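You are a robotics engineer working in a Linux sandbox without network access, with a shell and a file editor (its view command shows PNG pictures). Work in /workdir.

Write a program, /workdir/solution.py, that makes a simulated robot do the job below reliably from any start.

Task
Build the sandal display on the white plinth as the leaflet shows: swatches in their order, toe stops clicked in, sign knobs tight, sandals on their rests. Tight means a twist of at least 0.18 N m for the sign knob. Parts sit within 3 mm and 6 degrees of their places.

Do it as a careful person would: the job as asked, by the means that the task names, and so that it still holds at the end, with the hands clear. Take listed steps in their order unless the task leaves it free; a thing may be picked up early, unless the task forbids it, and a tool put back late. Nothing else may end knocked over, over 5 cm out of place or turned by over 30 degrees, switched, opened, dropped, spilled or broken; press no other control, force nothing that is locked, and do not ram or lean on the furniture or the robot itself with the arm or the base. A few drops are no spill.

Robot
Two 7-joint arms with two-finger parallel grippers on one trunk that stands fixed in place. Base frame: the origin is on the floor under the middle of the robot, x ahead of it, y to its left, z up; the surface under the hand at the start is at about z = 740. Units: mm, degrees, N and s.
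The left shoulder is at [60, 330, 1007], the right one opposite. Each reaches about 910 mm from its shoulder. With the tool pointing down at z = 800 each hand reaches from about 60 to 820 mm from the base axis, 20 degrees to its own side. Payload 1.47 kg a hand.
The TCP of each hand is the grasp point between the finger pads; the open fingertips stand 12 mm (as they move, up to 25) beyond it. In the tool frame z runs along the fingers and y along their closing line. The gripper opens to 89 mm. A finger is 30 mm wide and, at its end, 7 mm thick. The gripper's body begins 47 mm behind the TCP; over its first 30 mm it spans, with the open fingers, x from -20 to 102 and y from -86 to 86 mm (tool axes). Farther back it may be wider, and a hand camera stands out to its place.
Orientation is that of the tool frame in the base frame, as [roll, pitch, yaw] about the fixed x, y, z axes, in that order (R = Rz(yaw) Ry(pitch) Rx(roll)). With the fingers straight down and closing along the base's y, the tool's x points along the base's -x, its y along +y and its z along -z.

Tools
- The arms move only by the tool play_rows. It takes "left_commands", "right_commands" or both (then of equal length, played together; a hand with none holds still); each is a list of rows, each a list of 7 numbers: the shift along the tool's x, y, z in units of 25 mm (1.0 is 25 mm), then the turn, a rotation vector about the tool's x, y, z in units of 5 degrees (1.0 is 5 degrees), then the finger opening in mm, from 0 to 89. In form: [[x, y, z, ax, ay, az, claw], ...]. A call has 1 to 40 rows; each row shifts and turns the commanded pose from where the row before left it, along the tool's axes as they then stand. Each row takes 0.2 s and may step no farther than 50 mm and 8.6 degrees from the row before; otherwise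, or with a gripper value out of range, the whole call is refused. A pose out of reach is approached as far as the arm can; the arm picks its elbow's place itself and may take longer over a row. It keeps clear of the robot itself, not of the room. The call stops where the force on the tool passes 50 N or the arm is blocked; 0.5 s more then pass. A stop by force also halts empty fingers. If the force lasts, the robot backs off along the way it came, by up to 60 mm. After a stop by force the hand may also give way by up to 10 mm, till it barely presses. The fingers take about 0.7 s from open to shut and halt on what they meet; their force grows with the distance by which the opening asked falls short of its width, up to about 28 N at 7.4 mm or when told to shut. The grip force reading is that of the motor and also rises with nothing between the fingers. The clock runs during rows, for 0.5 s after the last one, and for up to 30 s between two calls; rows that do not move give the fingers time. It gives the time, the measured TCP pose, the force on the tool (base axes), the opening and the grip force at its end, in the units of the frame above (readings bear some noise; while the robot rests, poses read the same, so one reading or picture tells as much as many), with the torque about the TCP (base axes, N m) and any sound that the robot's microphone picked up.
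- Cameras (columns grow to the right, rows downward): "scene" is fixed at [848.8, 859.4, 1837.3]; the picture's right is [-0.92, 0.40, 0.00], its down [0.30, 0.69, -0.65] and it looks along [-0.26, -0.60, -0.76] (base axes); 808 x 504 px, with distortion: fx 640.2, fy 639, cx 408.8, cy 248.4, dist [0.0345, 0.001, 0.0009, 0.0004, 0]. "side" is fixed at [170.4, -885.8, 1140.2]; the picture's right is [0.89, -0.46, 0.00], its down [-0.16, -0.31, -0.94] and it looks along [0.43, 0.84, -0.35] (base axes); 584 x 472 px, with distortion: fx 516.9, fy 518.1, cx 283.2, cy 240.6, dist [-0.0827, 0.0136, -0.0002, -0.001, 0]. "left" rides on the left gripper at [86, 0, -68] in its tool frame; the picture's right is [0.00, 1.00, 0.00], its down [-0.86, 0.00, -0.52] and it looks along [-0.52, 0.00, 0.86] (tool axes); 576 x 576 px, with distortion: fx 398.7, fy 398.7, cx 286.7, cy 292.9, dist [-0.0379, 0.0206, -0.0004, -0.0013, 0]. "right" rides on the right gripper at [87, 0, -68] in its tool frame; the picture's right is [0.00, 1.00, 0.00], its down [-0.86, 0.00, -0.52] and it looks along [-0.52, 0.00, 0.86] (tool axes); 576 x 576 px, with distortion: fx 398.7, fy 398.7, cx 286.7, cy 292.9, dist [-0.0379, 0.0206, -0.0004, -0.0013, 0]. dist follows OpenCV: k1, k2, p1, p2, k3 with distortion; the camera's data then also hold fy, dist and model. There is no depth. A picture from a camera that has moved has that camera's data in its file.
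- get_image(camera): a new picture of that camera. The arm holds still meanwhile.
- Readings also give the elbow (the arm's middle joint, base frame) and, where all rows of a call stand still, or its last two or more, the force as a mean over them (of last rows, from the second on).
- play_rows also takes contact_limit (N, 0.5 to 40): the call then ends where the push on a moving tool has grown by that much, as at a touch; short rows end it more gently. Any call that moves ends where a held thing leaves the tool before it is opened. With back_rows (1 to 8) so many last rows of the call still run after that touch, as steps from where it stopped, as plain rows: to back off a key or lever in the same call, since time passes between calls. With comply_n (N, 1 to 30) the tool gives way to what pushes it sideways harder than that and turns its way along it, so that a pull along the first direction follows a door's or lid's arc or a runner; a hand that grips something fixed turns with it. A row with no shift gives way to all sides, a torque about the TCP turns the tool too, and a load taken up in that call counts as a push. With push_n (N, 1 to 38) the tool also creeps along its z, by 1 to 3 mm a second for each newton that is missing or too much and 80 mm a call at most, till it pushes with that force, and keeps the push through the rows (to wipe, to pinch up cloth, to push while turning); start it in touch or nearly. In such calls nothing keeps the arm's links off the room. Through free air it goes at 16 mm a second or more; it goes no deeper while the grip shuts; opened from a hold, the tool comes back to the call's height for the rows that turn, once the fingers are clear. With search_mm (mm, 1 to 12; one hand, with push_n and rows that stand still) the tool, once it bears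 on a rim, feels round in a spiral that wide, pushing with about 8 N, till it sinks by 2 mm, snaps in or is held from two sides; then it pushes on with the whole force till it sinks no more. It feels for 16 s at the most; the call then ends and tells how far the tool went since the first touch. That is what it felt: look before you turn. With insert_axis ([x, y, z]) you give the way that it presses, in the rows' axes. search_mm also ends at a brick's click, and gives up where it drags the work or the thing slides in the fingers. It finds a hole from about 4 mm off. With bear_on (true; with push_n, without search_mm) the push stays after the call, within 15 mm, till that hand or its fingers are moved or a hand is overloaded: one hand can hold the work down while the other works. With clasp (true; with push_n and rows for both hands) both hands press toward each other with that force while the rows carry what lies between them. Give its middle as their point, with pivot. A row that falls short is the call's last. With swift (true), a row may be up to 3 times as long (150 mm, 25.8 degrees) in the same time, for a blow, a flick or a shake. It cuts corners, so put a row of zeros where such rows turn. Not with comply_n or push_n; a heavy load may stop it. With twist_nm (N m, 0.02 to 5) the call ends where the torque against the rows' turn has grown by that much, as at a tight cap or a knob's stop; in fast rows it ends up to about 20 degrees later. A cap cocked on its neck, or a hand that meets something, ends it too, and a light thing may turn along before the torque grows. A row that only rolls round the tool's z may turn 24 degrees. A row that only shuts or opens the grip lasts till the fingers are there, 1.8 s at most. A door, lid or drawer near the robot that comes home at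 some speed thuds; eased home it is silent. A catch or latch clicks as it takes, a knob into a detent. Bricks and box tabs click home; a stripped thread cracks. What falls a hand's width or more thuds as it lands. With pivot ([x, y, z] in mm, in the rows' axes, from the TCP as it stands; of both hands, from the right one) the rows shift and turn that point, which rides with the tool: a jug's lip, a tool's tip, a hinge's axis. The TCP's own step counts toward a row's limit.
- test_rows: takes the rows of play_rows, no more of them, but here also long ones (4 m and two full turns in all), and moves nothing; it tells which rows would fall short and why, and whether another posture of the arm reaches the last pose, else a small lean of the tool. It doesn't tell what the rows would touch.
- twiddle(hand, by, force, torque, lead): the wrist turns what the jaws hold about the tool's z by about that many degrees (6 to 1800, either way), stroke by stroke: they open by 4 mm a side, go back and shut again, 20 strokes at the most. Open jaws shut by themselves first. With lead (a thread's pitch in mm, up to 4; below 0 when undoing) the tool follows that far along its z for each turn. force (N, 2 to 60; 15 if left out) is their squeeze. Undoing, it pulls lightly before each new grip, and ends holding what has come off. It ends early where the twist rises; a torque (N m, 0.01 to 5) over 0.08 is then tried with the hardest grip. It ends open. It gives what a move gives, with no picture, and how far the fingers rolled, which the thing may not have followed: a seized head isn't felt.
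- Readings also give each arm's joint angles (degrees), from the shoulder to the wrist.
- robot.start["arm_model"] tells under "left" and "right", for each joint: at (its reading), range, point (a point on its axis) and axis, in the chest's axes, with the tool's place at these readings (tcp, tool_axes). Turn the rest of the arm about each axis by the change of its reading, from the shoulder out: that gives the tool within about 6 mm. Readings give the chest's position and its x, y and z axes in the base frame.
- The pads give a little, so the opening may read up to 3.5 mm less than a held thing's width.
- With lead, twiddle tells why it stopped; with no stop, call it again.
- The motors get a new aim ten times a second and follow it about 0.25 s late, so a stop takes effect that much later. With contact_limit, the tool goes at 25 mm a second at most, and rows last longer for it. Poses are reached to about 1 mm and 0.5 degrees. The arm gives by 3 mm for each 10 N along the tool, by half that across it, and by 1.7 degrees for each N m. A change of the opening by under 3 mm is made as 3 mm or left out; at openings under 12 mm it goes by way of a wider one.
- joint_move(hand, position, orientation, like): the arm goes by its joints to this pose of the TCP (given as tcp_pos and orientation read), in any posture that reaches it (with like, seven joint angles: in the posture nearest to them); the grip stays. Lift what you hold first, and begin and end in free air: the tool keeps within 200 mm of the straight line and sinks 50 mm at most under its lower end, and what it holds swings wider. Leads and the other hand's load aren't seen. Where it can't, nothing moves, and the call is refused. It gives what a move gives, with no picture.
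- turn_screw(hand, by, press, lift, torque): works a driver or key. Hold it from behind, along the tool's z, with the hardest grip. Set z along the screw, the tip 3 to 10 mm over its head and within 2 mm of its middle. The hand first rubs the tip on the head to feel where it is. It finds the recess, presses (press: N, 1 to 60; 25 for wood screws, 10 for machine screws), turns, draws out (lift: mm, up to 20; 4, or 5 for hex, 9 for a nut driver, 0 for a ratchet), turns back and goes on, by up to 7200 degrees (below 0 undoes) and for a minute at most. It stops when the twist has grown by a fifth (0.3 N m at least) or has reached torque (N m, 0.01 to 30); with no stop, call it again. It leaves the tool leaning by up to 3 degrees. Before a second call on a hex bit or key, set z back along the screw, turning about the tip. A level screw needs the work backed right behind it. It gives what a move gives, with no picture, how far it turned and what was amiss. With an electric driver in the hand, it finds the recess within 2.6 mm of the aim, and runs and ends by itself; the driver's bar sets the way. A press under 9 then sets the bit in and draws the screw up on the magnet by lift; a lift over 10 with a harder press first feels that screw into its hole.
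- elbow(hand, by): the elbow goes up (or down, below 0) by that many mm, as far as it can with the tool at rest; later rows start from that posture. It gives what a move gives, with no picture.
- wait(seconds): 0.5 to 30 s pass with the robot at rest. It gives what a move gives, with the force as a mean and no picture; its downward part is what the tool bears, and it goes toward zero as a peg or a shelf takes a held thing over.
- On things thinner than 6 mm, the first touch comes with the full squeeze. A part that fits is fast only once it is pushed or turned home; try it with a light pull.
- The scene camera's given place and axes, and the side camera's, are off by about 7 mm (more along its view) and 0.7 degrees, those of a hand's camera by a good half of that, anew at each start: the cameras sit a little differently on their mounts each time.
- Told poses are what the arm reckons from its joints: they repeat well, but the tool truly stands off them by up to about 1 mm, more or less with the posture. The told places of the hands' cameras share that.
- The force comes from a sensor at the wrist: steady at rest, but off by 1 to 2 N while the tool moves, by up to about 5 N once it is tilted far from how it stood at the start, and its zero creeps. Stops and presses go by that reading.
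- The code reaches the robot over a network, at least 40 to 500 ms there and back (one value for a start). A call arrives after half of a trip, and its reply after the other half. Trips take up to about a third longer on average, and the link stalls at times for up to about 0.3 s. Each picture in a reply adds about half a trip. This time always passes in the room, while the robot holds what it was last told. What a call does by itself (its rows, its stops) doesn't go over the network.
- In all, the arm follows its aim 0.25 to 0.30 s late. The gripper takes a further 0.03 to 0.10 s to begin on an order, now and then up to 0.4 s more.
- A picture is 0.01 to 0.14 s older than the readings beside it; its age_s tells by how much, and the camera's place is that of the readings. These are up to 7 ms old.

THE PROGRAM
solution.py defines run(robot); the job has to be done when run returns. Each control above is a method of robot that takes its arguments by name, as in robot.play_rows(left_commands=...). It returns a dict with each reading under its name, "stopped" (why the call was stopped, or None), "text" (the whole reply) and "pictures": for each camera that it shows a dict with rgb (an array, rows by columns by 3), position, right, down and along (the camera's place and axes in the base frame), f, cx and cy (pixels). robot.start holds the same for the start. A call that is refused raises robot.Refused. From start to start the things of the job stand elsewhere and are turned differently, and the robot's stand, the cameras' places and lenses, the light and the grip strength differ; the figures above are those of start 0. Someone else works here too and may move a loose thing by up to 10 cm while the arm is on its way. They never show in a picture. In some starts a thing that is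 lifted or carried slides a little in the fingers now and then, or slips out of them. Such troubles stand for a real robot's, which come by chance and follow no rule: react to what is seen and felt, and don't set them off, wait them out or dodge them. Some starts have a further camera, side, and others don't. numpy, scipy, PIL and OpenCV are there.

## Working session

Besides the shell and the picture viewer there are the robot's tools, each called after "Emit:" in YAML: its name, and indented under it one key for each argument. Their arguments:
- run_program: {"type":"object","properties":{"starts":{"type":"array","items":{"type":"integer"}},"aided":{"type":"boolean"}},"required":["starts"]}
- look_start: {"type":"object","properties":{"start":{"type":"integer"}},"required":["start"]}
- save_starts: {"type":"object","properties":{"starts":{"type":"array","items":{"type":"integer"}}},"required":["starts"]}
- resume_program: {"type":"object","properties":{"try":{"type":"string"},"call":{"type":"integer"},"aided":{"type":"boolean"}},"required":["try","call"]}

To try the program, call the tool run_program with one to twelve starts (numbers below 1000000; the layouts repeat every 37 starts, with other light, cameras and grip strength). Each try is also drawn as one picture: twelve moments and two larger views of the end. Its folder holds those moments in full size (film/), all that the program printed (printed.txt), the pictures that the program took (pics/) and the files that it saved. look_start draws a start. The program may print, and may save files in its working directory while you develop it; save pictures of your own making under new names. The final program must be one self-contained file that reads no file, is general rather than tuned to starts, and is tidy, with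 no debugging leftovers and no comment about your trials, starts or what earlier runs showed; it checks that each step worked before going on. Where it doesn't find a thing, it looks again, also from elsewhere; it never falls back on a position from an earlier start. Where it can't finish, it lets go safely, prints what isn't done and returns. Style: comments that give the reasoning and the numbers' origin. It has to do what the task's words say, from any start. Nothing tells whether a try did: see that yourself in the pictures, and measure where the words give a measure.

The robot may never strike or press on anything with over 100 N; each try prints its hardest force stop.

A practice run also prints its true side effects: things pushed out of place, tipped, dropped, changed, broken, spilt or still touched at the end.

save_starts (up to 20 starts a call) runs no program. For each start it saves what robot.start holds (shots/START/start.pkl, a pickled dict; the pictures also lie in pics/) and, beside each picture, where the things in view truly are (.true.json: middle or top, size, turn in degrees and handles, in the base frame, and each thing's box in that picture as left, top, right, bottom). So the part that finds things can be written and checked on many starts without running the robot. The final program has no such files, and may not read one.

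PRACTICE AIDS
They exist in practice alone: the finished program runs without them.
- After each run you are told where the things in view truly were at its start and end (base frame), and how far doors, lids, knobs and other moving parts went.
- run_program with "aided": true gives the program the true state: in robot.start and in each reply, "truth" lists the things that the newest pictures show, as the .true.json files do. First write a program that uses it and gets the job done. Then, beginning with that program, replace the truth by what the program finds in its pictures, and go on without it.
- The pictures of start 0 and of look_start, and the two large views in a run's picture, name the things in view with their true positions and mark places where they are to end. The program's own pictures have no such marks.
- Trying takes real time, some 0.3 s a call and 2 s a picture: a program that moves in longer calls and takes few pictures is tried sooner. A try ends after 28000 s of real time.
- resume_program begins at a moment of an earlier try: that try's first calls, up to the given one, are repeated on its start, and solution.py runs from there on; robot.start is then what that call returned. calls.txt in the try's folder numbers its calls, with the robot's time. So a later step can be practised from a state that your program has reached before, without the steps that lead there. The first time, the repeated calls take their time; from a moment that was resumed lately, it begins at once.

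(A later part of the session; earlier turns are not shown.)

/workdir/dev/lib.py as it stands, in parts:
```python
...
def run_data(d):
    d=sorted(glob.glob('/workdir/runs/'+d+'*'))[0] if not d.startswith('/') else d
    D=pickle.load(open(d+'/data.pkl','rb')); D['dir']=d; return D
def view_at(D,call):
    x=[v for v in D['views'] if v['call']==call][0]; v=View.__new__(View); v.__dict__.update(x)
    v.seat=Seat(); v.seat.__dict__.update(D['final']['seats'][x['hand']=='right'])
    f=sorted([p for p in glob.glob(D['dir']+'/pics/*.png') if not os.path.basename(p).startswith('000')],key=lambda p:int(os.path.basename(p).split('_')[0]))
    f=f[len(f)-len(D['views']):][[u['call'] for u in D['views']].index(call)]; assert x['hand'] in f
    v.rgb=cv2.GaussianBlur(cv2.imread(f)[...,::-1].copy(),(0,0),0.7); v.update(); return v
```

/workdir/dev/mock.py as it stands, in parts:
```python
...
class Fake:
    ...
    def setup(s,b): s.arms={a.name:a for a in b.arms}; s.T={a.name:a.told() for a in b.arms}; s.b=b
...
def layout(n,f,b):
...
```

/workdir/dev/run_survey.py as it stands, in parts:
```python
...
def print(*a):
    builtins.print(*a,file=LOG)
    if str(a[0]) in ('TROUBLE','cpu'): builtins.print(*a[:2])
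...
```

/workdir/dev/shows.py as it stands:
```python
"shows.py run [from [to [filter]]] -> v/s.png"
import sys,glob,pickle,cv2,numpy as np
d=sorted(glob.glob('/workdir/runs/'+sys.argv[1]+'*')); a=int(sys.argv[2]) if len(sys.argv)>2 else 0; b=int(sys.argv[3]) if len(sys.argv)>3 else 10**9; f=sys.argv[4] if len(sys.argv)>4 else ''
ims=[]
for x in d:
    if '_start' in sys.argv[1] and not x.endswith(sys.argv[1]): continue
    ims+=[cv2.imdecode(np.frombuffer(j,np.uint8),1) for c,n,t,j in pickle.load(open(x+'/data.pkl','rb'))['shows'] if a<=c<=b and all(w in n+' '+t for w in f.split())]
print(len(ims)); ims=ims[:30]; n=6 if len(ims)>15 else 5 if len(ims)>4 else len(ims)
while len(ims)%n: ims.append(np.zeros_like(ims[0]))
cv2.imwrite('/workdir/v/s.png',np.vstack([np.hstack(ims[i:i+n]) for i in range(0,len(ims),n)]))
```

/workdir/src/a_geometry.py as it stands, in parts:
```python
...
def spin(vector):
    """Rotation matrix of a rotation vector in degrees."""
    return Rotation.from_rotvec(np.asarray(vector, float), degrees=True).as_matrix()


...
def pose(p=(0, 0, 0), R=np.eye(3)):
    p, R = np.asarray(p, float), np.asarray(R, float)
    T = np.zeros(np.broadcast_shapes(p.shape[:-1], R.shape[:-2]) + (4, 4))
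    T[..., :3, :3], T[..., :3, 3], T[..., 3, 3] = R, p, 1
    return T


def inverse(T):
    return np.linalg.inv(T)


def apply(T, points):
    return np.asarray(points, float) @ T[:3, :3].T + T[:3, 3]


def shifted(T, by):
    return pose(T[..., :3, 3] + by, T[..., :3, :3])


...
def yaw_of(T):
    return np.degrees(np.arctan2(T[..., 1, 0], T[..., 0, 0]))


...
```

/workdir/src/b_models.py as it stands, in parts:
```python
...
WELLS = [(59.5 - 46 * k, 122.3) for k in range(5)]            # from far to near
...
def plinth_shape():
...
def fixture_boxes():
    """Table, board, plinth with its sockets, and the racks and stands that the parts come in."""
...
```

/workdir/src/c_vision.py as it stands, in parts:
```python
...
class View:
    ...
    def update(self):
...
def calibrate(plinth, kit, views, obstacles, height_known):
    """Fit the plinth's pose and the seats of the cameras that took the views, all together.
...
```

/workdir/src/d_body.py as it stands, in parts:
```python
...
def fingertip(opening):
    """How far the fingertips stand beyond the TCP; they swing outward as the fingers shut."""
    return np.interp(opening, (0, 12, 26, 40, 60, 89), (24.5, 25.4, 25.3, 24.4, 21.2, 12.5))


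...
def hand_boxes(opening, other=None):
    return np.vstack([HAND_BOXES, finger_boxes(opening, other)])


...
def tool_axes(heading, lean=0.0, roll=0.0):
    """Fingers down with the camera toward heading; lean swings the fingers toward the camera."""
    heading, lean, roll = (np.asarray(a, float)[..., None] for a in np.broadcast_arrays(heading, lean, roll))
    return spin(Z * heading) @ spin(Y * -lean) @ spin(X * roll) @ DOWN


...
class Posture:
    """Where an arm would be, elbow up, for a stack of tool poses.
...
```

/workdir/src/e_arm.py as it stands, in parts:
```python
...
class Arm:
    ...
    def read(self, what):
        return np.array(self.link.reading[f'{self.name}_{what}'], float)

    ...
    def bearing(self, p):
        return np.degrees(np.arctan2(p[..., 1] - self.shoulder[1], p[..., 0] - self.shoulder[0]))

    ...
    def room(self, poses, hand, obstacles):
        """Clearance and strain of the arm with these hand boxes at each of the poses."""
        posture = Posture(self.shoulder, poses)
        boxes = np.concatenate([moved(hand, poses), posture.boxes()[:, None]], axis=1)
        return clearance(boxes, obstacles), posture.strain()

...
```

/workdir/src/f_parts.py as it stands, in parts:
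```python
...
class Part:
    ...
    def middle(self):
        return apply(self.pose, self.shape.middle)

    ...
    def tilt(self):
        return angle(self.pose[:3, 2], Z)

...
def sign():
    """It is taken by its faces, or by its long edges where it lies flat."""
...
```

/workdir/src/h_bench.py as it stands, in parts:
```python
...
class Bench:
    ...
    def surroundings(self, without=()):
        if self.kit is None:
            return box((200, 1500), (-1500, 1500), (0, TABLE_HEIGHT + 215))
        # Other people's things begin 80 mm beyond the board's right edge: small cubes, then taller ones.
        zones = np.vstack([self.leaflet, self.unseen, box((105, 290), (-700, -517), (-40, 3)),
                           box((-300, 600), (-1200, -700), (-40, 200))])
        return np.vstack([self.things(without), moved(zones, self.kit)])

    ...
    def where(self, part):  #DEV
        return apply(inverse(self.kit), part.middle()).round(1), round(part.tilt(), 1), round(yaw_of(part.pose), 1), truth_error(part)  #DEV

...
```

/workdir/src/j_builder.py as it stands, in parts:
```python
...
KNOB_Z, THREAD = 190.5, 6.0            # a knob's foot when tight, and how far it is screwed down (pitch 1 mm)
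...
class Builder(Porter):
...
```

View /workdir/v/a.png

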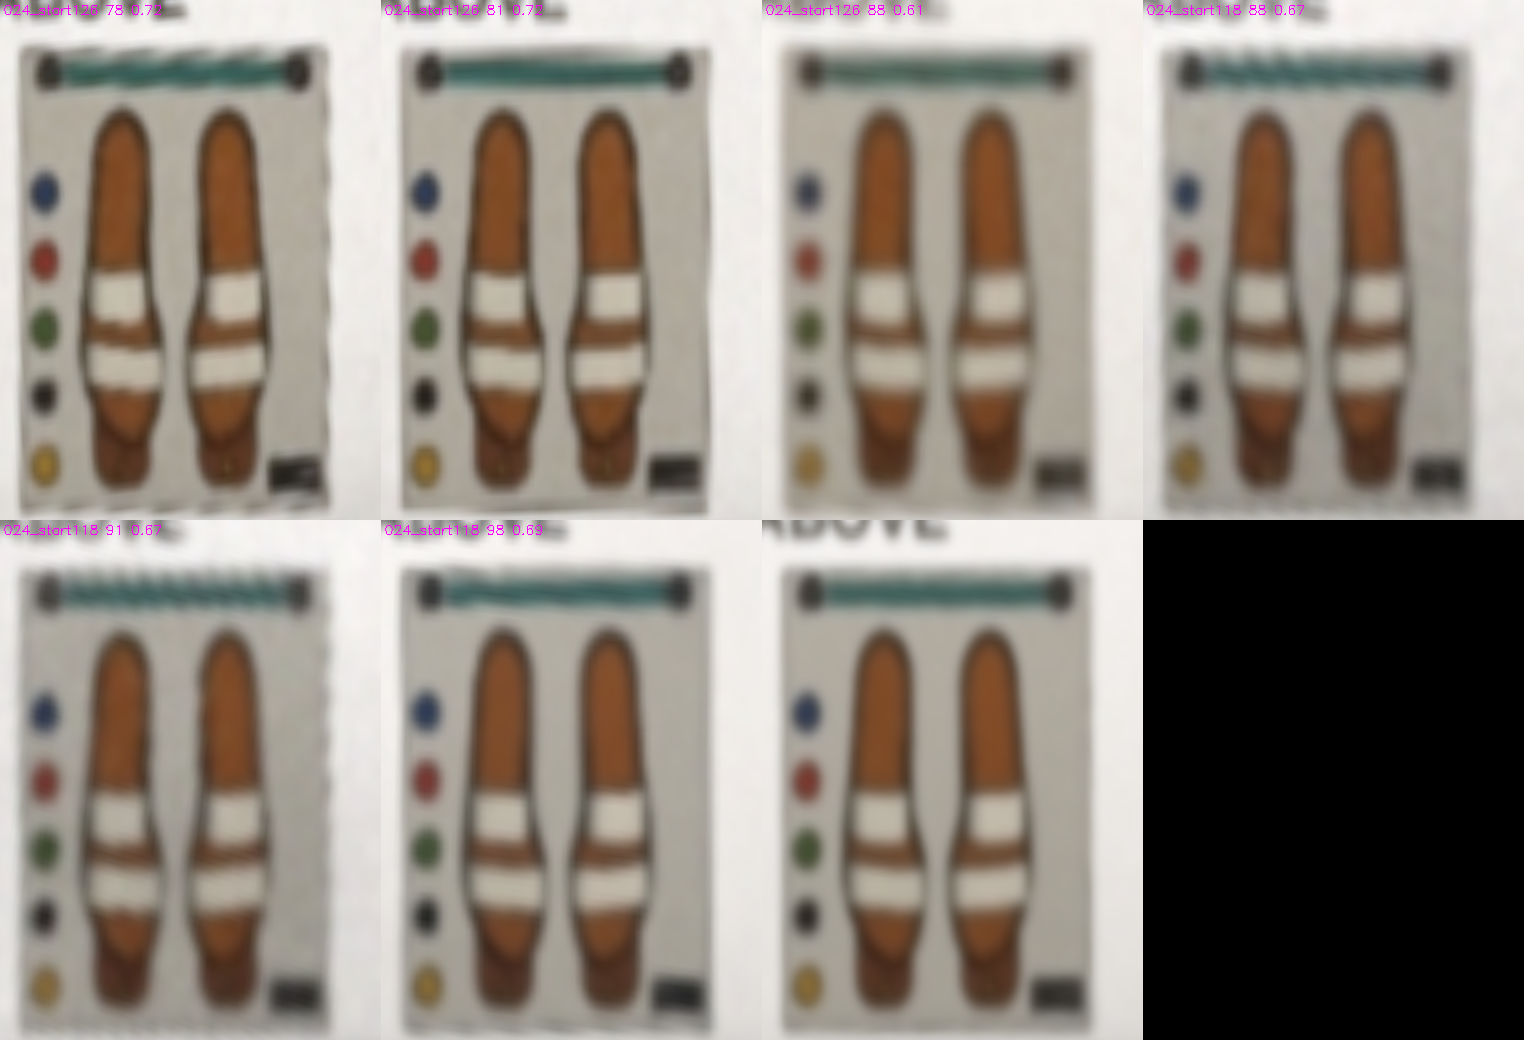

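```bash
cd /workdir; cat > /tmp/a.py <<'E'
exec(open('/workdir/dev/lib.py').read())
for d in ('024_start131','024_start140'):
    D=run_data(d); kit=D['final']['kit']; print(d,kit[:3,3],yaw_of(kit),[s['offset'] for s in D['final']['seats']])
    last={}
    for v in D['views']:
        for t in v['truth']:
            key=t['name']+(' L' if t['centre'][1]>kit[1,3] else ' R')*(t['name'] in('sign pole','shoe rest','toe stop','sign knob'))
            last[key]=(v['call'],t)
    for k,(c,t) in last.items():
        p=np.array(t['centre'])-kit[:3,3]
        if abs(p[1])<250 and p[0]<200: print('  ',c,k,p,t.get('size'),t['yaw'],t['tilt'],[x for x in t if x not in('name','centre','size','yaw','tilt','box')])
print(D['views'][-1]['truth'][0])
E
python /tmp/a.py
```

```text
024_start131 [545.01 -54.71 764.62] -0.3293480296616101 [array([-0.71,  0.63, -0.1 ]), array([ 0.72, -0.64,  0.1 ])]
   957 yellow leather swatch [-124.01  122.71    4.38] [26.0, 26.0, 24.0] -161.0 0 ['foot_top_z']
   957 black leather swatch [-79.01 122.71   4.38] [26.0, 26.0, 24.0] 83.0 0 ['foot_top_z']
   957 green leather swatch [-32.01 122.71   4.38] [26.0, 26.0, 24.0] 152.0 0 ['foot_top_z']
   957 red leather swatch [ 12.99 122.71   4.38] [26.0, 26.0, 24.0] 133.0 0 ['foot_top_z']
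   957 blue leather swatch [ 58.99 122.71   4.38] [26.0, 26.0, 24.0] -111.0 0 ['foot_top_z']
   957 ticket holder [-132.01 -114.29    5.38] [50.0, 24.0, 26.0] -90.0 0 ['foot_top_z']
   957 display ticket [-134.01 -114.29   28.38] [44.0, 2.0, 42.0] -90.0 7 ['foot_top_z']
   957 short post [-1.01 49.71 37.38] [16.0, 16.0, 73.0] 90.0 2 ['foot_top_z']
   957 shoe rest L [-23.01  49.71  74.38] [240.0, 54.0, 47.0] 180.0 6 ['foot_top_z']
   957 sign pole L [138.99 117.71 102.38] [12.0, 12.0, 205.0] 88.0 0 ['foot_top_z']
   957 chalk two-strap sandal [ -30.01 -220.29    9.38] [230.0, 78.0, 51.0] 180.0 0 ['foot_top_z']
   957 long post [ -1.01 -50.29  52.38] [16.0, 16.0, 103.0] 90.0 2 ['foot_top_z']
   957 shoe rest R [-24.01 -50.29 104.38] [240.0, 54.0, 47.0] 180.0 5 ['foot_top_z']
   957 sign pole R [ 138.99 -117.29  102.38] [12.0, 12.0, 205.0] 91.0 0 ['foot_top_z']
   957 display sign [138.99   0.71 163.38] [264.0, 14.0, 56.0] -90.0 0 ['foot_top_z']
024_start140 [545.54 -54.7  764.81] -0.4182289655259031 [array([-0.67, -1.27,  0.09]), array([ 0.67,  1.27, -0.09])]
   650 yellow leather swatch [-125.54  121.7     4.19] [26.0, 26.0, 24.0] 5.0 0 ['foot_top_z']
   650 black leather swatch [-79.54 122.7    4.19] [26.0, 26.0, 24.0] -19.0 0 ['foot_top_z']
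   650 green leather swatch [-34.54 121.7    4.19] [26.0, 26.0, 24.0] 86.0 0 ['foot_top_z']
   650 red leather swatch [ 12.46 122.7    4.19] [26.0, 26.0, 24.0] 64.0 0 ['foot_top_z']
   650 blue leather swatch [ 57.46 122.7    4.19] [26.0, 26.0, 24.0] 81.0 0 ['foot_top_z']
   650 ticket holder [-132.54 -114.3     5.19] [50.0, 24.0, 26.0] -90.0 0 ['foot_top_z']
   650 display ticket [-131.54 -114.3    28.19] [44.0, 2.0, 42.0] -90.0 4 ['foot_top_z']
   650 short post [-1.54 49.7  37.19] [16.0, 16.0, 73.0] 90.0 2 ['foot_top_z']
   650 shoe rest L [-23.54  49.7   74.19] [240.0, 54.0, 47.0] -180.0 6 ['foot_top_z']
   650 sign pole L [137.46 117.7  102.19] [12.0, 12.0, 205.0] 90.0 0 ['foot_top_z']
   650 chalk two-strap sandal [ -29.54 -220.3     9.19] [230.0, 78.0, 51.0] -180.0 0 ['foot_top_z']
   650 long post [ -2.54 -50.3   52.19] [16.0, 16.0, 103.0] 90.0 2 ['foot_top_z']
   650 shoe rest R [-24.54 -51.3  104.19] [240.0, 54.0, 47.0] -180.0 5 ['foot_top_z']
   650 sign pole R [ 138.46 -118.3   102.19] [12.0, 12.0, 205.0] 90.0 0 ['foot_top_z']
   650 display sign [138.46  -0.3  163.19] [264.0, 14.0, 56.0] -90.0 0 ['foot_top_z']
{'name': 'yellow leather swatch', 'centre': [420.0, 67.0, 769.0], 'size': [26.0, 26.0, 24.0], 'yaw': 5.0, 'tilt': 0, 'foot_top_z': [757.0, 781.0]}
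```

```bash
cd /workdir; cat > /tmp/a.py <<'E'
exec(open('/workdir/dev/lib.py').read())
for d in ('024_start131','024_start140'):
    D=run_data(d); kit=D['final']['kit']
    for name in ('display ticket','short post','long post','shoe rest','plinth'):
        out=[];prev={}
        for v in D['views']:
            for t in v['truth']:
                if name in t['name'] and abs(t['centre'][1]-kit[1,3])<200:
                    s=(tuple(int(x) for x in t['centre']),t['tilt']); k=t['centre'][1]>kit[1,3]
                    if s!=prev.get(k): out.append('%d:%s t%d'%(v['call'],s[0],s[1])); prev[k]=s
        print(d,name,' '.join(out))
print({t['name'] for v in D['views'] for t in v['truth']})
E
python /tmp/a.py; grep -v 'joints allow' runs/024_start140/log.txt | grep -E '=====|touch|search|seated|peck|TROUBLE|askew|>' | cut -c1-150 | head -90
```

```text
024_start131 display ticket 312:(410, -172, 818) t2 321:(413, -169, 793) t1 365:(413, -169, 793) t2 473:(412, -169, 793) t2 542:(412, -169, 793) t3 786:(412, -169, 793) t5 886:(411, -169, 793) t7
024_start131 short post 335:(546, -4, 837) t1 343:(545, -5, 801) t0 391:(544, -5, 802) t2
024_start131 long post 355:(543, -105, 855) t1 365:(545, -105, 816) t0 421:(544, -105, 817) t2
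024_start131 shoe rest 384:(526, -6, 871) t0 391:(522, -5, 839) t5 411:(525, -104, 903) t0 421:(521, -105, 869) t5 441:(522, -5, 839) t6 473:(522, -5, 839) t5 487:(522, -5, 839) t6
024_start131 plinth 
024_start140 display ticket 324:(413, -169, 818) t1 333:(414, -169, 793) t4
024_start140 short post 347:(547, -7, 837) t0 357:(544, -5, 801) t0 410:(544, -5, 802) t2
024_start140 long post 371:(545, -104, 852) t0 380:(545, -105, 816) t0 440:(544, -105, 817) t1 460:(544, -105, 817) t2 489:(543, -105, 817) t2
024_start140 shoe rest 401:(524, -4, 872) t1 410:(522, -5, 839) t5 431:(525, -105, 903) t0 440:(522, -105, 869) t4 489:(521, -105, 869) t5 500:(522, -5, 839) t6 534:(521, -106, 869) t5
024_start140 plinth 
{'short post', 'display ticket', 'ticket holder', 'chalk two-strap sandal', 'display sign', 'yellow leather swatch', 'shoe rest', 'black leather swatch', 'sign pole', 'long post', 'blue leather swatch', 'red leather swatch', 'green leather swatch'}
   0    0.0 ===== 0 finding the plinth and the parts, and reading the leaflet
  79  145.6 ===== 1 swatch 1 of 5
 120  189.5   touch 6.9 of 8.0 [-0.4  0.3  0.3]
 121  207.4   search 0.4 [-2.5  1.   0.4]
 122  209.2   seated 0.4 [-2.5  1.   0.4] [-0.5  0.3  0.4]
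 141  230.7   touch 9.1 of 8.0 [-0.2  0.   0. ]
 142  245.2   search 1.6 [-2.1  1.8  1.6]
 144  264.1   seated 1.3 [-2.   1.8  1.3] [ 0.  -0.4  7.4]
 147  267.4 ===== 2 swatch 2 of 5
 195  343.5   touch 7.6 of 8.0 [-0.4 -0.3  0.3]
 196  353.7   search 0.8 [-3.9 -0.3  0.8]
 197  355.1   seated 0.8 [-3.9 -0.3  0.8] [-0.4  0.   0.7]
 200  358.0 ===== 3 swatch 3 of 5
 223  388.0   touch 7.8 of 8.0 [-0.5 -0.2  0.4]
 224  397.4   search 0.8 [-1.4 -0.   0.8]
 225  398.8   seated 0.8 [-1.4 -0.   0.8] [-0.2  0.5  0.2]
 228  401.6 ===== 4 swatch 4 of 5
 249  432.4   touch 7.9 of 8.0 [-0.2 -0.5 -0.1]
 250  441.5   search 1.7 [-4.1  0.3  1.7]
 252  460.4   seated 1.3 [-3.9  0.6  1.3] [-1.2  0.2  7.2]
 255  463.7 ===== 5 swatch 5 of 5
 280  502.0   touch 8.6 of 8.0 [-0.1 -0.5  0.3]
 281  510.4   search 1.0 [-3. -1.  1.]
 282  511.8   seated 1.0 [-3.  -0.9  1. ] [-0.3  0.  -0.2]
 285  514.7 ===== 6 ticket holder
 307  544.7   touch 7.0 of 8.0 [ 0.  -0.5  0.1]
 308  551.2   search -0.4 [ 0.3 -2.3 -0.4]
 309  552.6   seated -0.4 [ 0.3 -2.2 -0.4] [-0.4 -0.7  0.5]
 312  555.5 ===== 7 ticket
 329  579.1   touch 6.3 of 12.0 [-0.1 -0.5  0.3]
 330  581.0   seated 1.1 [-0.4  0.2  1.1] [-0.3 -0.3  1.3]
 333  583.9 ===== 8 left post
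 352  612.0   touch 23.1 of 22.5 [-0.2 -0.6  0.1]
 353  618.1   search -0.1 [-1.9  1.5 -0.1]
 354  619.4   seated -0.2 [-1.9  1.5 -0.2] [-0.1 -0.3  0.5]
 357  622.3 ===== 9 right post
 376  650.2   touch 16.3 of 22.5 [-0.5  0.   0. ]
 377  652.2   seated -0.2 [ 0.5 -0.  -0.2] [-0.9  0.   0.7]
 380  655.1 ===== 10 left shoe rest
 406  694.5   touch 11.7 of 18 [-0.2  0.2 -0.7]
 407  696.2   seated 1.2 [0.6 0.2 1.2] [-0.6  0.4  0. ]
 410  699.1 ===== 11 right shoe rest
 436  737.6   touch 12.6 of 18 [-0.6 -0.2 -0.3]
 437  739.3   seated 1.0 [-0.5  0.2  1. ] [-0.4 -0.1  0.3]
 440  742.2 ===== 12 left toe stop
 457  767.2   touch -1.2 of 5.7 [ 0.  -0.7  0.4]
 457  767.2   seated -1.2 [ 0.5  0.1 -1.1] [ 0.  -0.7  0.4]
 489  821.2 askew 0.14 {err [1.  0.  0.7] tilt 5/5 yaw -0/-180}
 489  821.2 ===== 13 right toe stop
 503  843.3   touch -0.4 of 5.7 [-0.1 -0.4  0.2]
 503  843.3   seated -0.4 [ 0.2  0.5 -0.4] [-0.1 -0.4  0.2]
 534  895.7 askew -0.13 {err [1.7 0.3 0.5] tilt 5/5 yaw -1/-180}
 534  895.7 ===== 14 left sign pole
 556  927.2   touch 21.5 of 27 [-0.3  0.5 -0.4]
 557  929.5   seated 0.8 [0.1 0.2 0.8] [-0.4  0.2  0.6]
 560  932.5 ===== 15 right sign pole
 566  942.7 TROUBLE the right sign pole is not where it was
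 588  971.3   touch 25.0 of 27 [-0.1  0.2  0.6]
 589  975.2   search -1.1 [ 2.4 -0.  -1.1]
 589  975.2   seated -1.1 [ 2.4 -0.  -1.1] [-0.1 -0.1  0.3]
 592  978.1 ===== 16 sign
 619 1019.7   touch 64.9 of 70.5 [-0.3  0.3 -0.9]
 620 1023.9   seated -0.2 [-0.1  0.4 -0.2] [-0.6  0.5  3.4]
 623 1027.2 ===== 17 left sign knob
 646 1061.3   touch 2.4 of 8.5 [-0.1  0.4 -0.7]
 647 1062.8   seated -2.9 [-0.1  0.  -2.9] [-0.2  0.6  0.6]
<run_path>.Trouble: no hand can turn the left sign knob
```

```bash
cd /workdir; cat > /tmp/a.py <<'E'
exec(open('/workdir/dev/lib.py').read())
import copy
WELLS[:]=[(59-46*k,122.4) for k in range(5)]
pl=plinth_shape(); fx=fixture_boxes()
for d,true in (('024_start131',(545,-55)),('024_start140',(545,-55)),('024_start126',(545,-55)),('024_start118',(495,45))):
    D=run_data(d); kit0=D['final']['kit']
    calls=[v['call'] for v in D['views']][:18]
    V=[view_at(D,c) for c in calls]
    for use in ('five','all'):
        seats={h:copy.deepcopy(V[i].seat) for h,i in (('left',0),('right',9))}
        for k,v in enumerate(V): v.seat=seats['left' if k<9 else 'right']; v.update()
        S=[v for k,v in enumerate(V) if use=='all' or k%9<5]
        kit=kit0
        for it in range(3): kit,found=calibrate(pl,kit,S,fx,True)
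        print(d,use,kit[:3,3]-(*true,765),round(yaw_of(kit),2),[s.offset for s in seats.values()],np.round(found,1))
E
python /tmp/a.py
```

```text
024_start131 five [ 0.09  0.29 -0.58] -0.38 [array([-0.73,  0.66, -0.1 ]), array([ 0.74, -0.66,  0.1 ])] [0.8 0.8 0.8 0.8 0.9 0.9 0.8 0.8 0.8 0.8]
024_start131 all [ 0.11  0.41 -0.65] -0.04 [array([-0.68,  0.81, -0.1 ]), array([ 0.68, -0.81,  0.1 ])] [0.8 0.8 0.8 0.8 0.9 0.5 0.6 0.5 0.5 0.8 0.7 0.7 0.8 0.8 0.3 0.7 0.3 0.6]
024_start140 five [ 0.62  0.3  -0.41] -0.46 [array([-0.68, -1.29,  0.09]), array([ 0.68,  1.29, -0.08])] [0.8 0.8 0.7 0.8 0.8 0.8 0.8 0.8 0.8 0.8]
024_start140 all [ 0.61  0.39 -0.49] 0.01 [array([-0.6 , -1.13,  0.09]), array([ 0.6 ,  1.14, -0.08])] [0.8 0.8 0.8 0.8 0.8 0.5 0.5 0.6 0.5 0.8 0.6 0.7 0.8 0.8 0.3 0.7 0.4 0.6]
024_start126 five [-0.22  0.17 -0.64] -0.0 [array([0.4 , 1.13, 0.14]), array([-0.4 , -1.13, -0.13])] [0.8 0.8 0.8 0.8 0.9 0.8 0.8 0.8 0.8 0.8]
024_start126 all [-0.23  0.25 -0.62] -0.01 [array([0.42, 1.22, 0.14]), array([-0.43, -1.22, -0.13])] [0.8 0.8 0.7 0.8 0.9 0.4 0.5 0.5 0.5 0.8 0.7 0.8 0.8 0.8 0.3 0.8 0.4 0.6]
024_start118 five [-0.73  1.1   0.19] -1.24 [array([-1.72,  0.58,  0.36]), array([-0.04, -0.09,  0.36])] [0.8 0.8 0.8 0.7 0.8 0.6 0.8 0.8 0.8 0.8]
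024_start118 all [-0.91  0.92  0.12] 0.05 [array([-1.73,  0.57,  0.36]), array([-0.03, -0.08,  0.36])] [0.9 0.8 0.8 0.8 0.8 0.9 0.5 0.7 0.5 0.1 0.8 0.8 0.8 0.8 0.8 0.4 0.5 0.3]
```

```bash
cd /workdir; cat >> dev/lib.py <<'E'
def offline(D,state=None):
    "a Builder in a saved state, with no robot behind it"
    class R: start=dict(D['start']); Refused=Exception
    b=Builder(R); s=D['final'] if state is None else D['states'][state]
    b.kit,b.leaflet,b.unseen,b.order=s['kit'],s['leaflet'],s['unseen'],s['order']
    for a,x in zip(b.arms,s['seats']): a.seat.__dict__.update(x)
    for p in b.parts: p.__dict__.update(s['parts'][p.name])
    return b
E
cat > /tmp/a.py <<'E'
exec(open('/workdir/dev/lib.py').read())
D=run_data('024_start140'); b=offline(D); part=b.knobs[1]
print(part.pose[:3,3], b.sign.pose[:3,3], b.left.shoulder)
foot, obstacles = part.pose[:3, 3], b.surroundings([part]); rolls = np.arange(160, -161, -16)
for lean in (0,10,20,30,38):
  for arm in b.arms:
    axes = tool_axes(arm.bearing(foot) + rolls, lean)
    tools = pose(foot + Z * (3.5 + 15 * np.sin(np.radians(lean))) - fingertip(27) * axes[..., 2], axes)
    P=Posture(arm.shoulder,tools)
    print(lean,arm.name,arm.room(shifted(tools, Z * -THREAD), hand_boxes(27, 37), obstacles)[0].round(0).astype(int),P.stretch.astype(int)[5:16])
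E
python /tmp/a.py
```

```text
[683.46  64.18 961.24] [684.6  -54.78 899.35] [  59.77  329.92 1007.  ]
0 left [2 2 2 5 3 3 3 1 1 1 1 2 2 2 4 3 3 3 2 1 1] [644 644 644 644 644 644 644 644 644 644 644]
0 right [1 1 1 2 2 2 4 3 3 3 2 1 1 1 2 2 2 3 4 3 3] [700 700 700 700 700 700 700 700 700 700 700]
10 left [3 3 4 5 3 3 3 1 1 1 1 2 4 3 4 5 4 3 2 1 1] [637 624 612 603 598 596 598 603 612 624 637]
10 right [1 1 1 2 3 3 6 3 3 3 2 1 1 1 2 3 4 3 7 4 4] [693 680 668 659 654 652 654 659 668 680 693]
20 left [3 3 4 5 3 3 3 1 1 1 1 2 4 4 4 5 5 3 2 1 1] [630 605 582 564 552 548 552 564 582 605 630]
20 right [1 1 1 2 3 3 6 3 3 3 2 1 1 1 2 3 4 3 7 4 4] [686 660 637 619 608 604 608 619 637 660 686]
30 left [3 3 4 5 3 3 3 1 1 1 1 2 4 4 4 5 5 3 2 1 1] [625 588 554 527 509 503 509 527 554 588 625]
30 right [1 1 1 2 3 3 6 3 3 3 2 1 1 1 2 3 5 3 7 4 4] [680 642 609 582 565 559 565 582 609 642 680]
38 left [3 3 5 5 3 3 3 1 1 1 1 3 5 4 5 5 5 4 2 1 1] [622 576 534 500 478 470 478 500 534 576 622]
38 right [1 1 1 2 3 3 7 3 3 3 2 1 1 1 2 5 4 3 6 4 5] [676 630 589 556 535 527 535 556 589 630 676]
```

```bash
cd /workdir; cat > /tmp/b.py <<'E'
import sys; ns=sys.argv[1:]; sys.argv=sys.argv[:1]
exec(open('/workdir/dev/mock.py').read())
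for n in range(37):
    f=Fake(n); b=Builder(f); f.setup(b)
    import io,contextlib
    with contextlib.redirect_stdout(io.StringIO()): layout(n,f,b)
    s=' '.join('%s(%d,%d,%d t%d)'%(p.name[:3],*apply(inverse(b.kit),p.middle()),p.tilt()) for p in list(b.swatches.values())+[b.holder,b.sign] if apply(inverse(b.kit),p.middle())[0]>95 and (p is not b.sign or abs(yaw_of(p.pose))%180>5 or p.tilt()>5 or abs(apply(inverse(b.kit),p.middle())[0]-157)>5))
    print(n,b.kit[:2,3].astype(int),s)
E
python /tmp/b.py
```

```text
0 [545  -5] blu(135,-231,-4 t0) red(116,-407,-4 t0) gre(184,-254,-4 t0) bla(152,-453,-9 t27) yel(203,-313,-9 t26)
1 [545 -55] blu(204,-382,-13 t0) red(216,-436,-12 t89) gre(176,-223,-4 t0) bla(119,-320,-4 t0) yel(125,-412,-4 t0)
2 [445  45] gre(122,-196,-4 t0) bla(158,-358,-4 t0) yel(176,-310,-4 t0)
3 [495  -5] blu(151,-278,-4 t0) gre(203,-318,-9 t27) bla(141,-415,-4 t0) yel(167,-233,-4 t0)
4 [495  95] blu(180,-453,-13 t0) red(132,-412,-4 t0) gre(203,-400,-9 t25) bla(225,-243,-12 t89) yel(158,-190,-4 t0) sig(219,311,-13 t100)
5 [445  45] blu(220,-306,-12 t89) red(203,-250,-9 t26) gre(134,-336,-4 t0) bla(218,-386,-12 t89) yel(158,-190,-4 t0)
6 [595  -5] blu(158,-302,-4 t0) red(189,-410,-4 t0) gre(119,-422,-4 t0) bla(216,-243,-12 t89) yel(136,-203,-4 t0) sig(125,332,12 t0)
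7 [495  45] blu(114,-185,-4 t0) red(222,-418,-12 t89) gre(109,-425,-4 t0) bla(212,-293,-12 t89) yel(171,-242,-4 t0)
8 [495  95] blu(158,-302,-4 t0) red(162,-174,-4 t0) gre(134,-412,-4 t0) bla(203,-360,-13 t0) yel(117,-186,-4 t0)
9 [545  95] blu(125,-235,-4 t0) red(127,-355,-4 t0) gre(182,-242,-4 t0) bla(203,-442,-13 t0) yel(158,-190,-4 t0)
10 [595  45] blu(182,-300,-4 t0) gre(158,-246,-4 t0) bla(204,-432,-13 t0) yel(185,65,-4 t0)
11 [595 -55] blu(121,-330,-4 t0) gre(130,-419,-4 t0) bla(203,-323,-13 t0) yel(167,-199,-4 t0)
12 [445  -5] blu(187,-417,-4 t0) red(203,-317,-9 t27) gre(115,-254,-4 t0) bla(176,-259,-4 t0) yel(123,-426,-4 t0)
13 [595  95] blu(123,-190,-4 t0) red(224,-441,-12 t89) gre(202,-279,-8 t28) bla(166,-335,-4 t0) yel(111,-473,-12 t89)
14 [545  95] red(202,-453,-13 t0) gre(172,-313,-4 t0) yel(158,-190,-4 t0)
15 [545 -55] blu(112,-240,-4 t0) red(159,-233,-4 t0) gre(165,-345,-4 t0) yel(186,-166,-4 t0)
16 [595  45] blu(143,-331,-4 t0) red(221,-378,-12 t89) gre(158,-246,-4 t0) bla(204,-317,-13 t0) yel(186,-135,-4 t0)
17 [595 -55] blu(282,-303,-13 t0) red(197,-453,-13 t0) gre(131,-260,-4 t0) yel(158,-190,-4 t0)
18 [545  -5] blu(204,-243,-13 t0) red(132,-385,-4 t0) gre(131,-248,-4 t0) bla(151,-319,-4 t0) sig(207,358,11 t4)
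19 [ 595 -105] blu(158,-302,-4 t0) red(188,-427,-4 t0) gre(113,-217,-4 t0) bla(114,-453,-13 t0) yel(158,-190,-4 t0)
20 [545 -55] blu(194,-452,-9 t26) red(136,-438,-4 t0) gre(131,-246,-4 t0) bla(158,-358,-4 t0) yel(185,-13,-4 t0)
21 [495  45] blu(175,-182,-4 t0) red(204,-338,-13 t0) gre(121,-247,-4 t0) yel(183,-27,-4 t0)
22 [445  95] red(187,-294,-4 t0) gre(177,-454,-13 t0) bla(125,-348,-4 t0) yel(158,-190,-4 t0)
23 [ 595 -105] blu(186,-340,-4 t0) red(173,-178,-4 t0) gre(227,-278,-12 t89) bla(123,-410,-4 t0) yel(117,-193,-4 t0)
24 [545  -5] blu(158,-302,-4 t0) red(121,-426,-4 t0) gre(147,-254,-4 t0) bla(188,-388,-4 t0) yel(136,-174,-4 t0)
25 [545  95] blu(158,-302,-4 t0) red(176,-399,-4 t0) gre(122,-201,-4 t0) bla(158,-358,-4 t0) yel(185,105,-4 t0)
26 [595  45] blu(189,-362,-4 t0) red(205,-309,-9 t19) gre(204,-445,-9 t22) yel(118,-191,-4 t0)
27 [495  45] blu(205,-288,-13 t0) red(126,-472,-12 t89) gre(202,-242,-9 t27) bla(123,-384,-4 t0) yel(131,-296,-4 t0)
28 [545 -55] blu(206,-338,-9 t18) gre(143,-354,-4 t0) bla(204,-400,-13 t0) yel(151,-218,-4 t0)
29 [545 -55] blu(167,-184,-4 t0) red(172,-430,-4 t0) gre(158,-246,-4 t0) bla(115,-234,-4 t0) yel(205,-336,-13 t0)
30 [595  45] blu(130,-285,-4 t0) gre(164,-233,-4 t0) bla(115,-402,-4 t0) yel(184,-279,-4 t0)
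31 [ 545 -105] blu(182,-97,-4 t0) red(204,-379,-13 t0) gre(219,-434,-12 t89) bla(205,-325,-9 t22) yel(152,-329,-4 t0)
32 [595  45] blu(210,-347,-12 t89) red(203,-248,-9 t26) gre(133,-365,-4 t0) bla(112,-420,-4 t0) yel(158,-190,-4 t0) tic(219,-442,-13 t89)
33 [595 -55] red(192,-454,-13 t0) gre(220,-252,-12 t89) bla(141,-401,-4 t0) yel(131,-452,-8 t28)
34 [545  -5] blu(149,-298,-4 t0) red(132,-397,-4 t0) gre(114,-175,-4 t0) bla(205,-330,-13 t0) sig(127,316,12 t0)
35 [595 -55] blu(158,-302,-4 t0) red(112,-403,-4 t0) gre(204,-291,-13 t0) bla(146,-242,-4 t0) yel(130,-188,-4 t0)
36 [ 545 -105] blu(131,-262,-4 t0) red(153,-385,-4 t0) gre(173,-258,-4 t0) yel(177,-178,-4 t0)
```

```bash
cd /workdir; cat > /tmp/b.py <<'E'
import sys; ns=sys.argv[1:]; sys.argv=sys.argv[:1]
exec(open('/workdir/dev/mock.py').read())
import io,contextlib
for n,c in ((30,'black'),(32,'black'),(35,'red'),(6,'green'),(23,'black')):
    f=Fake(n); b=Builder(f); f.setup(b)
    with contextlib.redirect_stdout(io.StringIO()): layout(n,f,b)
    p=b.swatches[c]; obs=b.surroundings([p]); arm=b.right; foot=p.pose[:3,3]
    for roll in (0,10,-10,20,-20):
        h,l,x,z=np.reshape(np.meshgrid(np.arange(-180,180,7.5),(-20,-15,-10,-7,-4,0,4,7,10,15,20),(-12,-10.5,-8,0,8,10.5,12),(8,12)),(4,-1))
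        ax=tool_axes(h,l,roll); ex=spin(Z*h[:,None])@X
        tools=pose(foot+ex*x[:,None]+Z*z[:,None]-fingertip(26)*ax[:,:,2],ax)
        P=Posture(arm.shoulder,tools); ok=P.stretch<650
        g=np.full(len(h),-9.); g[ok]=arm.room(tools[ok],hand_boxes(26,34),obs)[0]
        out=[]
        for lim in (630,640,650):
            k=np.where(P.stretch<lim,g,-9).argmax(); out.append('gap %.1f h%d l%d x%.0f z%d s%d r%d'%(g[k],h[k],l[k],x[k],z[k],P.stretch[k],P.roll[k]))
        print(n,roll,' | '.join(out))
E
python /tmp/b.py; python - <<'E'
import cv2
im=cv2.imread('/workdir/start0/pics/000_side.png'); print(im.shape)
a=cv2.resize(im[0:330,150:500],None,fx=2.6,fy=2.6,interpolation=cv2.INTER_CUBIC)
cv2.imwrite('/workdir/v/a.png',a)
E
ls /workdir/v | head -50
```

```text
30 0 gap 1.5 h150 l7 x-12 z12 s616 r154 | gap 4.0 h0 l-10 x12 z8 s635 r2 | gap 7.4 h30 l-15 x12 z12 s648 r28
30 10 gap 6.5 h165 l4 x-12 z12 s617 r162 | gap 6.5 h165 l4 x-12 z12 s617 r162 | gap 6.5 h165 l4 x-12 z12 s617 r162
30 -10 gap 6.8 h-15 l-4 x12 z12 s617 r-17 | gap 6.8 h-15 l-4 x12 z12 s617 r-17 | gap 6.8 h-15 l-4 x12 z12 s617 r-17
30 20 gap 3.8 h157 l0 x-12 z12 s624 r148 | gap 3.8 h157 l0 x-12 z12 s624 r148 | gap 3.8 h30 l0 x12 z12 s640 r40
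30 -20 gap 3.8 h-22 l0 x12 z12 s624 r-31 | gap 3.8 h-22 l0 x12 z12 s624 r-31 | gap 3.8 h-150 l0 x-12 z12 s640 r-139
32 0 gap -1.1 h-30 l-10 x12 z8 s628 r-22 | gap 2.5 h-45 l-15 x12 z8 s639 r-35 | gap 4.3 h-30 l-15 x10 z12 s649 r-22
32 10 gap 6.4 h7 l-4 x12 z12 s614 r16 | gap 6.4 h7 l-4 x12 z12 s614 r16 | gap 6.5 h-22 l-15 x12 z12 s640 r-12
32 -10 gap 5.7 h-172 l4 x-12 z12 s614 r-163 | gap 5.7 h-172 l4 x-12 z12 s614 r-163 | gap 5.7 h-172 l4 x-12 z12 s614 r-163
32 20 gap 5.6 h-22 l-7 x12 z12 s593 r-2 | gap 5.6 h-22 l-7 x12 z12 s593 r-2 | gap 5.6 h-22 l-7 x12 z12 s593 r-2
32 -20 gap 4.1 h172 l7 x-8 z12 s614 r-171 | gap 4.1 h172 l7 x-8 z12 s614 r-171 | gap 4.1 h172 l7 x-8 z12 s614 r-171
35 0 gap -1.5 h150 l7 x-12 z12 s627 r162 | gap 0.2 h15 l-10 x12 z8 s638 r23 | gap 4.3 h30 l-15 x12 z12 s649 r36
35 10 gap 4.3 h165 l4 x-12 z12 s619 r170 | gap 4.3 h165 l4 x-12 z12 s619 r170 | gap 4.3 h165 l4 x-12 z12 s619 r170
35 -10 gap 4.3 h-15 l-4 x12 z12 s619 r-9 | gap 4.6 h-15 l-7 x12 z12 s634 r-8 | gap 4.9 h-15 l-10 x12 z12 s648 r-6
35 20 gap 2.8 h172 l4 x-10 z12 s613 r170 | gap 2.8 h0 l-4 x12 z12 s637 r20 | gap 2.8 h0 l-4 x12 z12 s637 r20
35 -20 gap 2.8 h-7 l-4 x10 z12 s613 r-9 | gap 2.8 h-7 l-4 x10 z12 s613 r-9 | gap 2.8 h-7 l-4 x10 z12 s613 r-9
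6 0 gap 4.2 h30 l-7 x12 z12 s622 r35 | gap 4.2 h30 l-7 x12 z12 s622 r35 | gap 8.5 h-7 l-10 x12 z12 s646 r0
6 10 gap 8.0 h-45 l-15 x12 z12 s629 r-27 | gap 9.1 h-37 l-15 x12 z12 s639 r-21 | gap 9.1 h-37 l-15 x12 z12 s639 r-21
6 -10 gap 5.9 h-172 l0 x-12 z12 s611 r-157 | gap 6.8 h-165 l4 x-10 z12 s633 r-152 | gap 6.8 h-165 l4 x-10 z12 s633 r-152
6 20 gap 6.6 h-37 l-15 x12 z12 s620 r-14 | gap 6.6 h-37 l-15 x12 z12 s620 r-14 | gap 6.6 h-37 l-15 x12 z12 s620 r-14
6 -20 gap 5.5 h-180 l0 x-12 z12 s617 r-158 | gap 5.5 h-180 l0 x-12 z12 s617 r-158 | gap 5.5 h-180 l0 x-12 z12 s617 r-158
23 0 gap 3.5 h45 l-4 x12 z12 s623 r57 | gap 4.3 h-45 l-4 x12 z12 s635 r-27 | gap 5.3 h37 l-10 x12 z12 s645 r48
23 10 gap 5.7 h157 l0 x-10 z12 s625 r166 | gap 5.7 h157 l0 x-10 z12 s625 r166 | gap 7.5 h22 l0 x12 z12 s647 r41
23 -10 gap 7.5 h-22 l0 x12 z12 s626 r-13 | gap 7.5 h-22 l0 x12 z12 s626 r-13 | gap 7.5 h-22 l0 x12 z12 s626 r-13
23 20 gap 3.8 h165 l0 x-12 z12 s625 r167 | gap 3.8 h165 l0 x-12 z12 s625 r167 | gap 3.8 h165 l0 x-12 z12 s625 r167
23 -20 gap 3.8 h-7 l0 x10 z12 s611 r-6 | gap 3.8 h-22 l0 x8 z12 s633 r-18 | gap 3.8 h-22 l0 x8 z12 s633 r-18
(472, 584, 3)
a.png
b.png
left.png
right.png
s0_left.png
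s0_right.png
s0_scene.png
s0_side.png
```

```bash
cd /workdir; grep -v 'joints allow' runs/024_start140/log.txt | grep -E 'pole|ticket |post' | cut -c1-190 | head -60; python dev/shows.py 024 0 2000 pole
```

```text
  75  109.6 spot ticket holder 0.57 (array([-139.9, -404.5,   -2.3]), np.float64(2.8), np.float64(-0.5), '{err [0.7 1.8 0.4] tilt 3/0 yaw -1/-90}')
  87  154.8     test_rows: right hand would fall short: row 8, 9, 10 (row 8: joint 1 at its end (1 is at the shoulder); short by 39.0 mm and 1.0 degrees; another posture of the arm reaches t
  89  154.8     test_rows: right hand would fall short: row 9, 10, 11 (row 9: joint 1 at its end (1 is at the shoulder); short by 39.0 mm and 1.0 degrees; another posture of the arm reaches 
  91  154.8     test_rows: right hand would fall short: row 8, 9, 10 (row 8: joint 1 at its end (1 is at the shoulder); short by 39.0 mm and 3.0 degrees; another posture of the arm reaches t
  93  154.8     test_rows: right hand would fall short: row 10, 11, 12 (row 10: joint 1 at its end (1 is at the shoulder); short by 39.0 mm and 1.0 degrees; another posture of the arm reache
  95  154.8     test_rows: right hand would fall short: row 11, 12, 13 (row 11: joint 1 at its end (1 is at the shoulder); short by 39.0 mm and 1.0 degrees; another posture of the arm reache
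  97  154.8     test_rows: right hand would fall short: row 12, 13, 14 (row 12: joint 1 at its end (1 is at the shoulder); short by 40.0 mm and 1.0 degrees; another posture of the arm reache
  99  154.8     test_rows: right hand would fall short: row 13, 14, 15 (row 13: joint 1 at its end (1 is at the shoulder); short by 39.0 mm and 1.0 degrees; another posture of the arm reache
 101  154.8     test_rows: right hand would fall short: row 14, 15, 16 (row 14: joint 1 at its end (1 is at the shoulder); short by 39.0 mm and 1.0 degrees; another posture of the arm reache
 112  176.3     test_rows: right hand would fall short: row 4, 5 (row 4: joint 1 at its end (1 is at the shoulder); short by 44.0 mm and 1.0 degrees; another posture of the arm reaches the l
 285  514.7 ===== 6 ticket holder
 291  522.6 examine ticket holder [('ticket holder', np.float64(0.75), 2), ('ticket holder', np.float64(0.72), 3), ('ticket holder', np.float64(0.25), 83), ('ticket holder', np.float64(0.19)
 291  522.6 located ticket holder (array([-139.4, -406.6,   -2.8]), np.float64(2.0), np.float64(-0.6), '{err [ 1.2 -0.2 -0.1] tilt 2/0 yaw -1/-90}')
 291  522.6 miss ticket holder 292.8 2.0 {err [ 1.2 -0.2 -0.1] tilt 2/0 yaw -1/-90}
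 292  522.6 plan ticket holder right 1.0 grip 24 [ 0.   0.  38.3] 0 open 40.0 headings 92 90 way True
 295  528.1 confirm ticket holder 0.73 621.46 [0.  0.4 0.1] [-0.   0.1  0.1]
 298  533.6 gripped ticket holder 24.1 24 {err [ 1.2  0.2 -0. ] tilt 2/0 yaw -0/-90}
 302  537.8 in hand ticket holder 0.61 520 [-1.1  0.1  1.1] [ 0.  -2.1  0.1] {err [0.5 0.8 0.1] tilt 0/2 yaw -1/-91} {err [ 0.5 -0.3 -1. ] tilt 2/2 yaw -1/-91}
 312  555.5 confirm ticket holder 0.82 553.73 [ 0.8 -1.   0.5] [-0.3 -0.5 -0.2]
 312  555.5 miss ticket holder 1.3 0.6 {err [0.4 0.4 0.3] tilt 1/0 yaw -1/-90}
 312  555.5 miss ticket 522.3 3.5 {err [ 3.3  1.3 -0.2] tilt 3/5 yaw -0/-90}
 313  555.5 plan ticket right 2.4 grip 2 [ -0.  -12.3  47.3] 30 open 18.0 headings 108 133 way True
 316  559.9 confirm ticket 0.69 148.48 [-2.4 -1.3 -0. ] [0.  0.1 0.2]
 320  566.8 gripped ticket 1.5 2 {err [ 0.9 -0.  -0.2] tilt 3/5 yaw -0/-90}
 324  571.7 in hand ticket 0.61 66 [-0.7 -0.1 -0.4] [0.1 1.  0. ] {err [0.8 0.1 0.1] tilt 1/1 yaw -1/-90} {err [ 0.7 -0.7  0.1] tilt 1/1 yaw -1/-90}
 324  571.7 confirm ticket holder 0.48 143.88 [ 0.  -0.3  0. ] [ 0.   0.  -0.2]
 333  583.9 confirm ticket 0.64 149.14 [ 3.2 -1.3  0.1] [ 0.1 -2.5  0.5]
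 333  583.9 miss ticket 2.6 2.6 {err [ 1.6 -1.2 -0.7] tilt 3/4 yaw -0/-90}
 333  583.9 ===== 8 left post
 333  583.9 miss short post 360.8 0.0 {err [3.5 0.1 0.4] tilt 0/0 yaw -0/90}
 337  589.0 plan short post left 11.0 grip 16 [15.6  0.  61. ] 38 open 32.0 headings 55 45 way True
 340  594.2 confirm short post 0.61 346.75 [-3.7  2.9 -0.1] [-0.1 -0.3  2.3]
 343  599.8 gripped short post 15.9 16 {err [-0.4  3.   0.3] tilt 0/0 yaw 92/90}
 347  605.2 in hand short post 0.7 416 [-1.3 -0.2  0.4] [-0.1 -4.7  0.1] {err [-0.3  2.1  0.2] tilt 0/0 yaw 90/90} {err [-0.5  0.8  0.7] tilt 5/0 yaw 90/90}
 357  622.3 confirm short post 0.67 357.57 [-0.8 -1.8  0.5] [-0.7 -0.7  1.1]
 357  622.3 miss short post 1.9 1.5 {err [ 0.6 -1.1  0.8] tilt 1/0 yaw 91/90}
 357  622.3 ===== 9 right post
 357  622.3 miss long post 360.8 0.0 {err [-2.5  0.2  0.2] tilt 0/0 yaw -0/90}
 360  626.8 plan long post right 10.7 grip 16 [15.6  0.  91. ] 38 open 32.0 headings 50 69 way True
 363  631.1 confirm long post 0.73 489.62 [ 3.6 -0.7 -0.2] [-0.3 -0.2  0.1]
 367  638.0 gripped long post 15.9 16 {err [ 0.9 -0.3  0. ] tilt 0/0 yaw 90/90}
 371  642.9 in hand long post 0.76 573 [-0.2  0.   0.2] [ 0.   1.3 -0. ] {err [ 0.9 -0.5 -0.4] tilt 0/0 yaw 89/90} {err [ 0.9 -0.8 -0.4] tilt 1/0 yaw 89/90}
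 380  655.1 confirm long post 0.65 484.37 [ 0.8 -0.6 -0.2] [-1.4 -0.4 -0.7]
 380  655.1 miss long post 0.8 1.6 {err [0.5 1.  0.1] tilt 1/0 yaw 89/90}
 534  895.7 ===== 14 left sign pole
 534  895.7 miss left sign pole 299.2 0.0 {err [ 3.5 -0.3  0.4] tilt 0/0 yaw -0/90}
 538  901.3 plan left sign pole left 10.4 grip 12 [ 12.7   0.  132. ] 30 open 28.0 headings 68 69 way True
 542  907.7 confirm left sign pole 0.4 794.9 [-3.8 -0.5  0. ] [0.2 0.9 5.5]
 547  915.5 gripped left sign pole 12.6 12 {err [ 1.3 -1.   0.4] tilt 1/0 yaw 95/90}
 551  920.0 in hand left sign pole 0.75 617 [-1.6  0.3  0.2] [-0.2  1.1  0.1] {err [-0.3 -1.3 -0.4] tilt 0/0 yaw 90/89} {err [-0.1 -2.8  0.2] tilt 1/0 yaw 90/89}
 560  932.5 confirm left sign pole 0.58 934.8 [-0.6  7.6  0.6] [ 4.3 -0.3  1.8]
 560  932.5 miss left sign pole 1.0 4.7 {err [-0.1 -0.9  0.7] tilt 4/0 yaw 91/90}
 560  932.5 ===== 15 right sign pole
 560  932.5 miss right sign pole 299.2 0.0 {err [-2.5 -0.3  0.3] tilt 0/0 yaw -0/90}
 563  937.6 plan right sign pole right 10.1 grip 12 [-12.7   0.  132. ] 30 open 28.0 headings 108 111 way True
 566  942.7 confirm right sign pole 0.22 199.43 [1.  0.7 0. ] [ 0.6 -0.2  4.8]
 566  942.7 TROUBLE the right sign pole is not where it was
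 572  948.8 examine right sign pole [('right sign pole', np.float64(0.63), 0)]
 572  948.8 located right sign pole (array([  78.6, -410.3,   87.5]), np.float64(0.4), np.float64(90.3), '{err [ 1.1 -0.6 -0.7] tilt 0/0 yaw 90/90}')
 572  948.8 miss right sign pole 298.8 0.8 {err [ 1.1 -0.6 -0.7] tilt 0/0 yaw 90/90}
15
```

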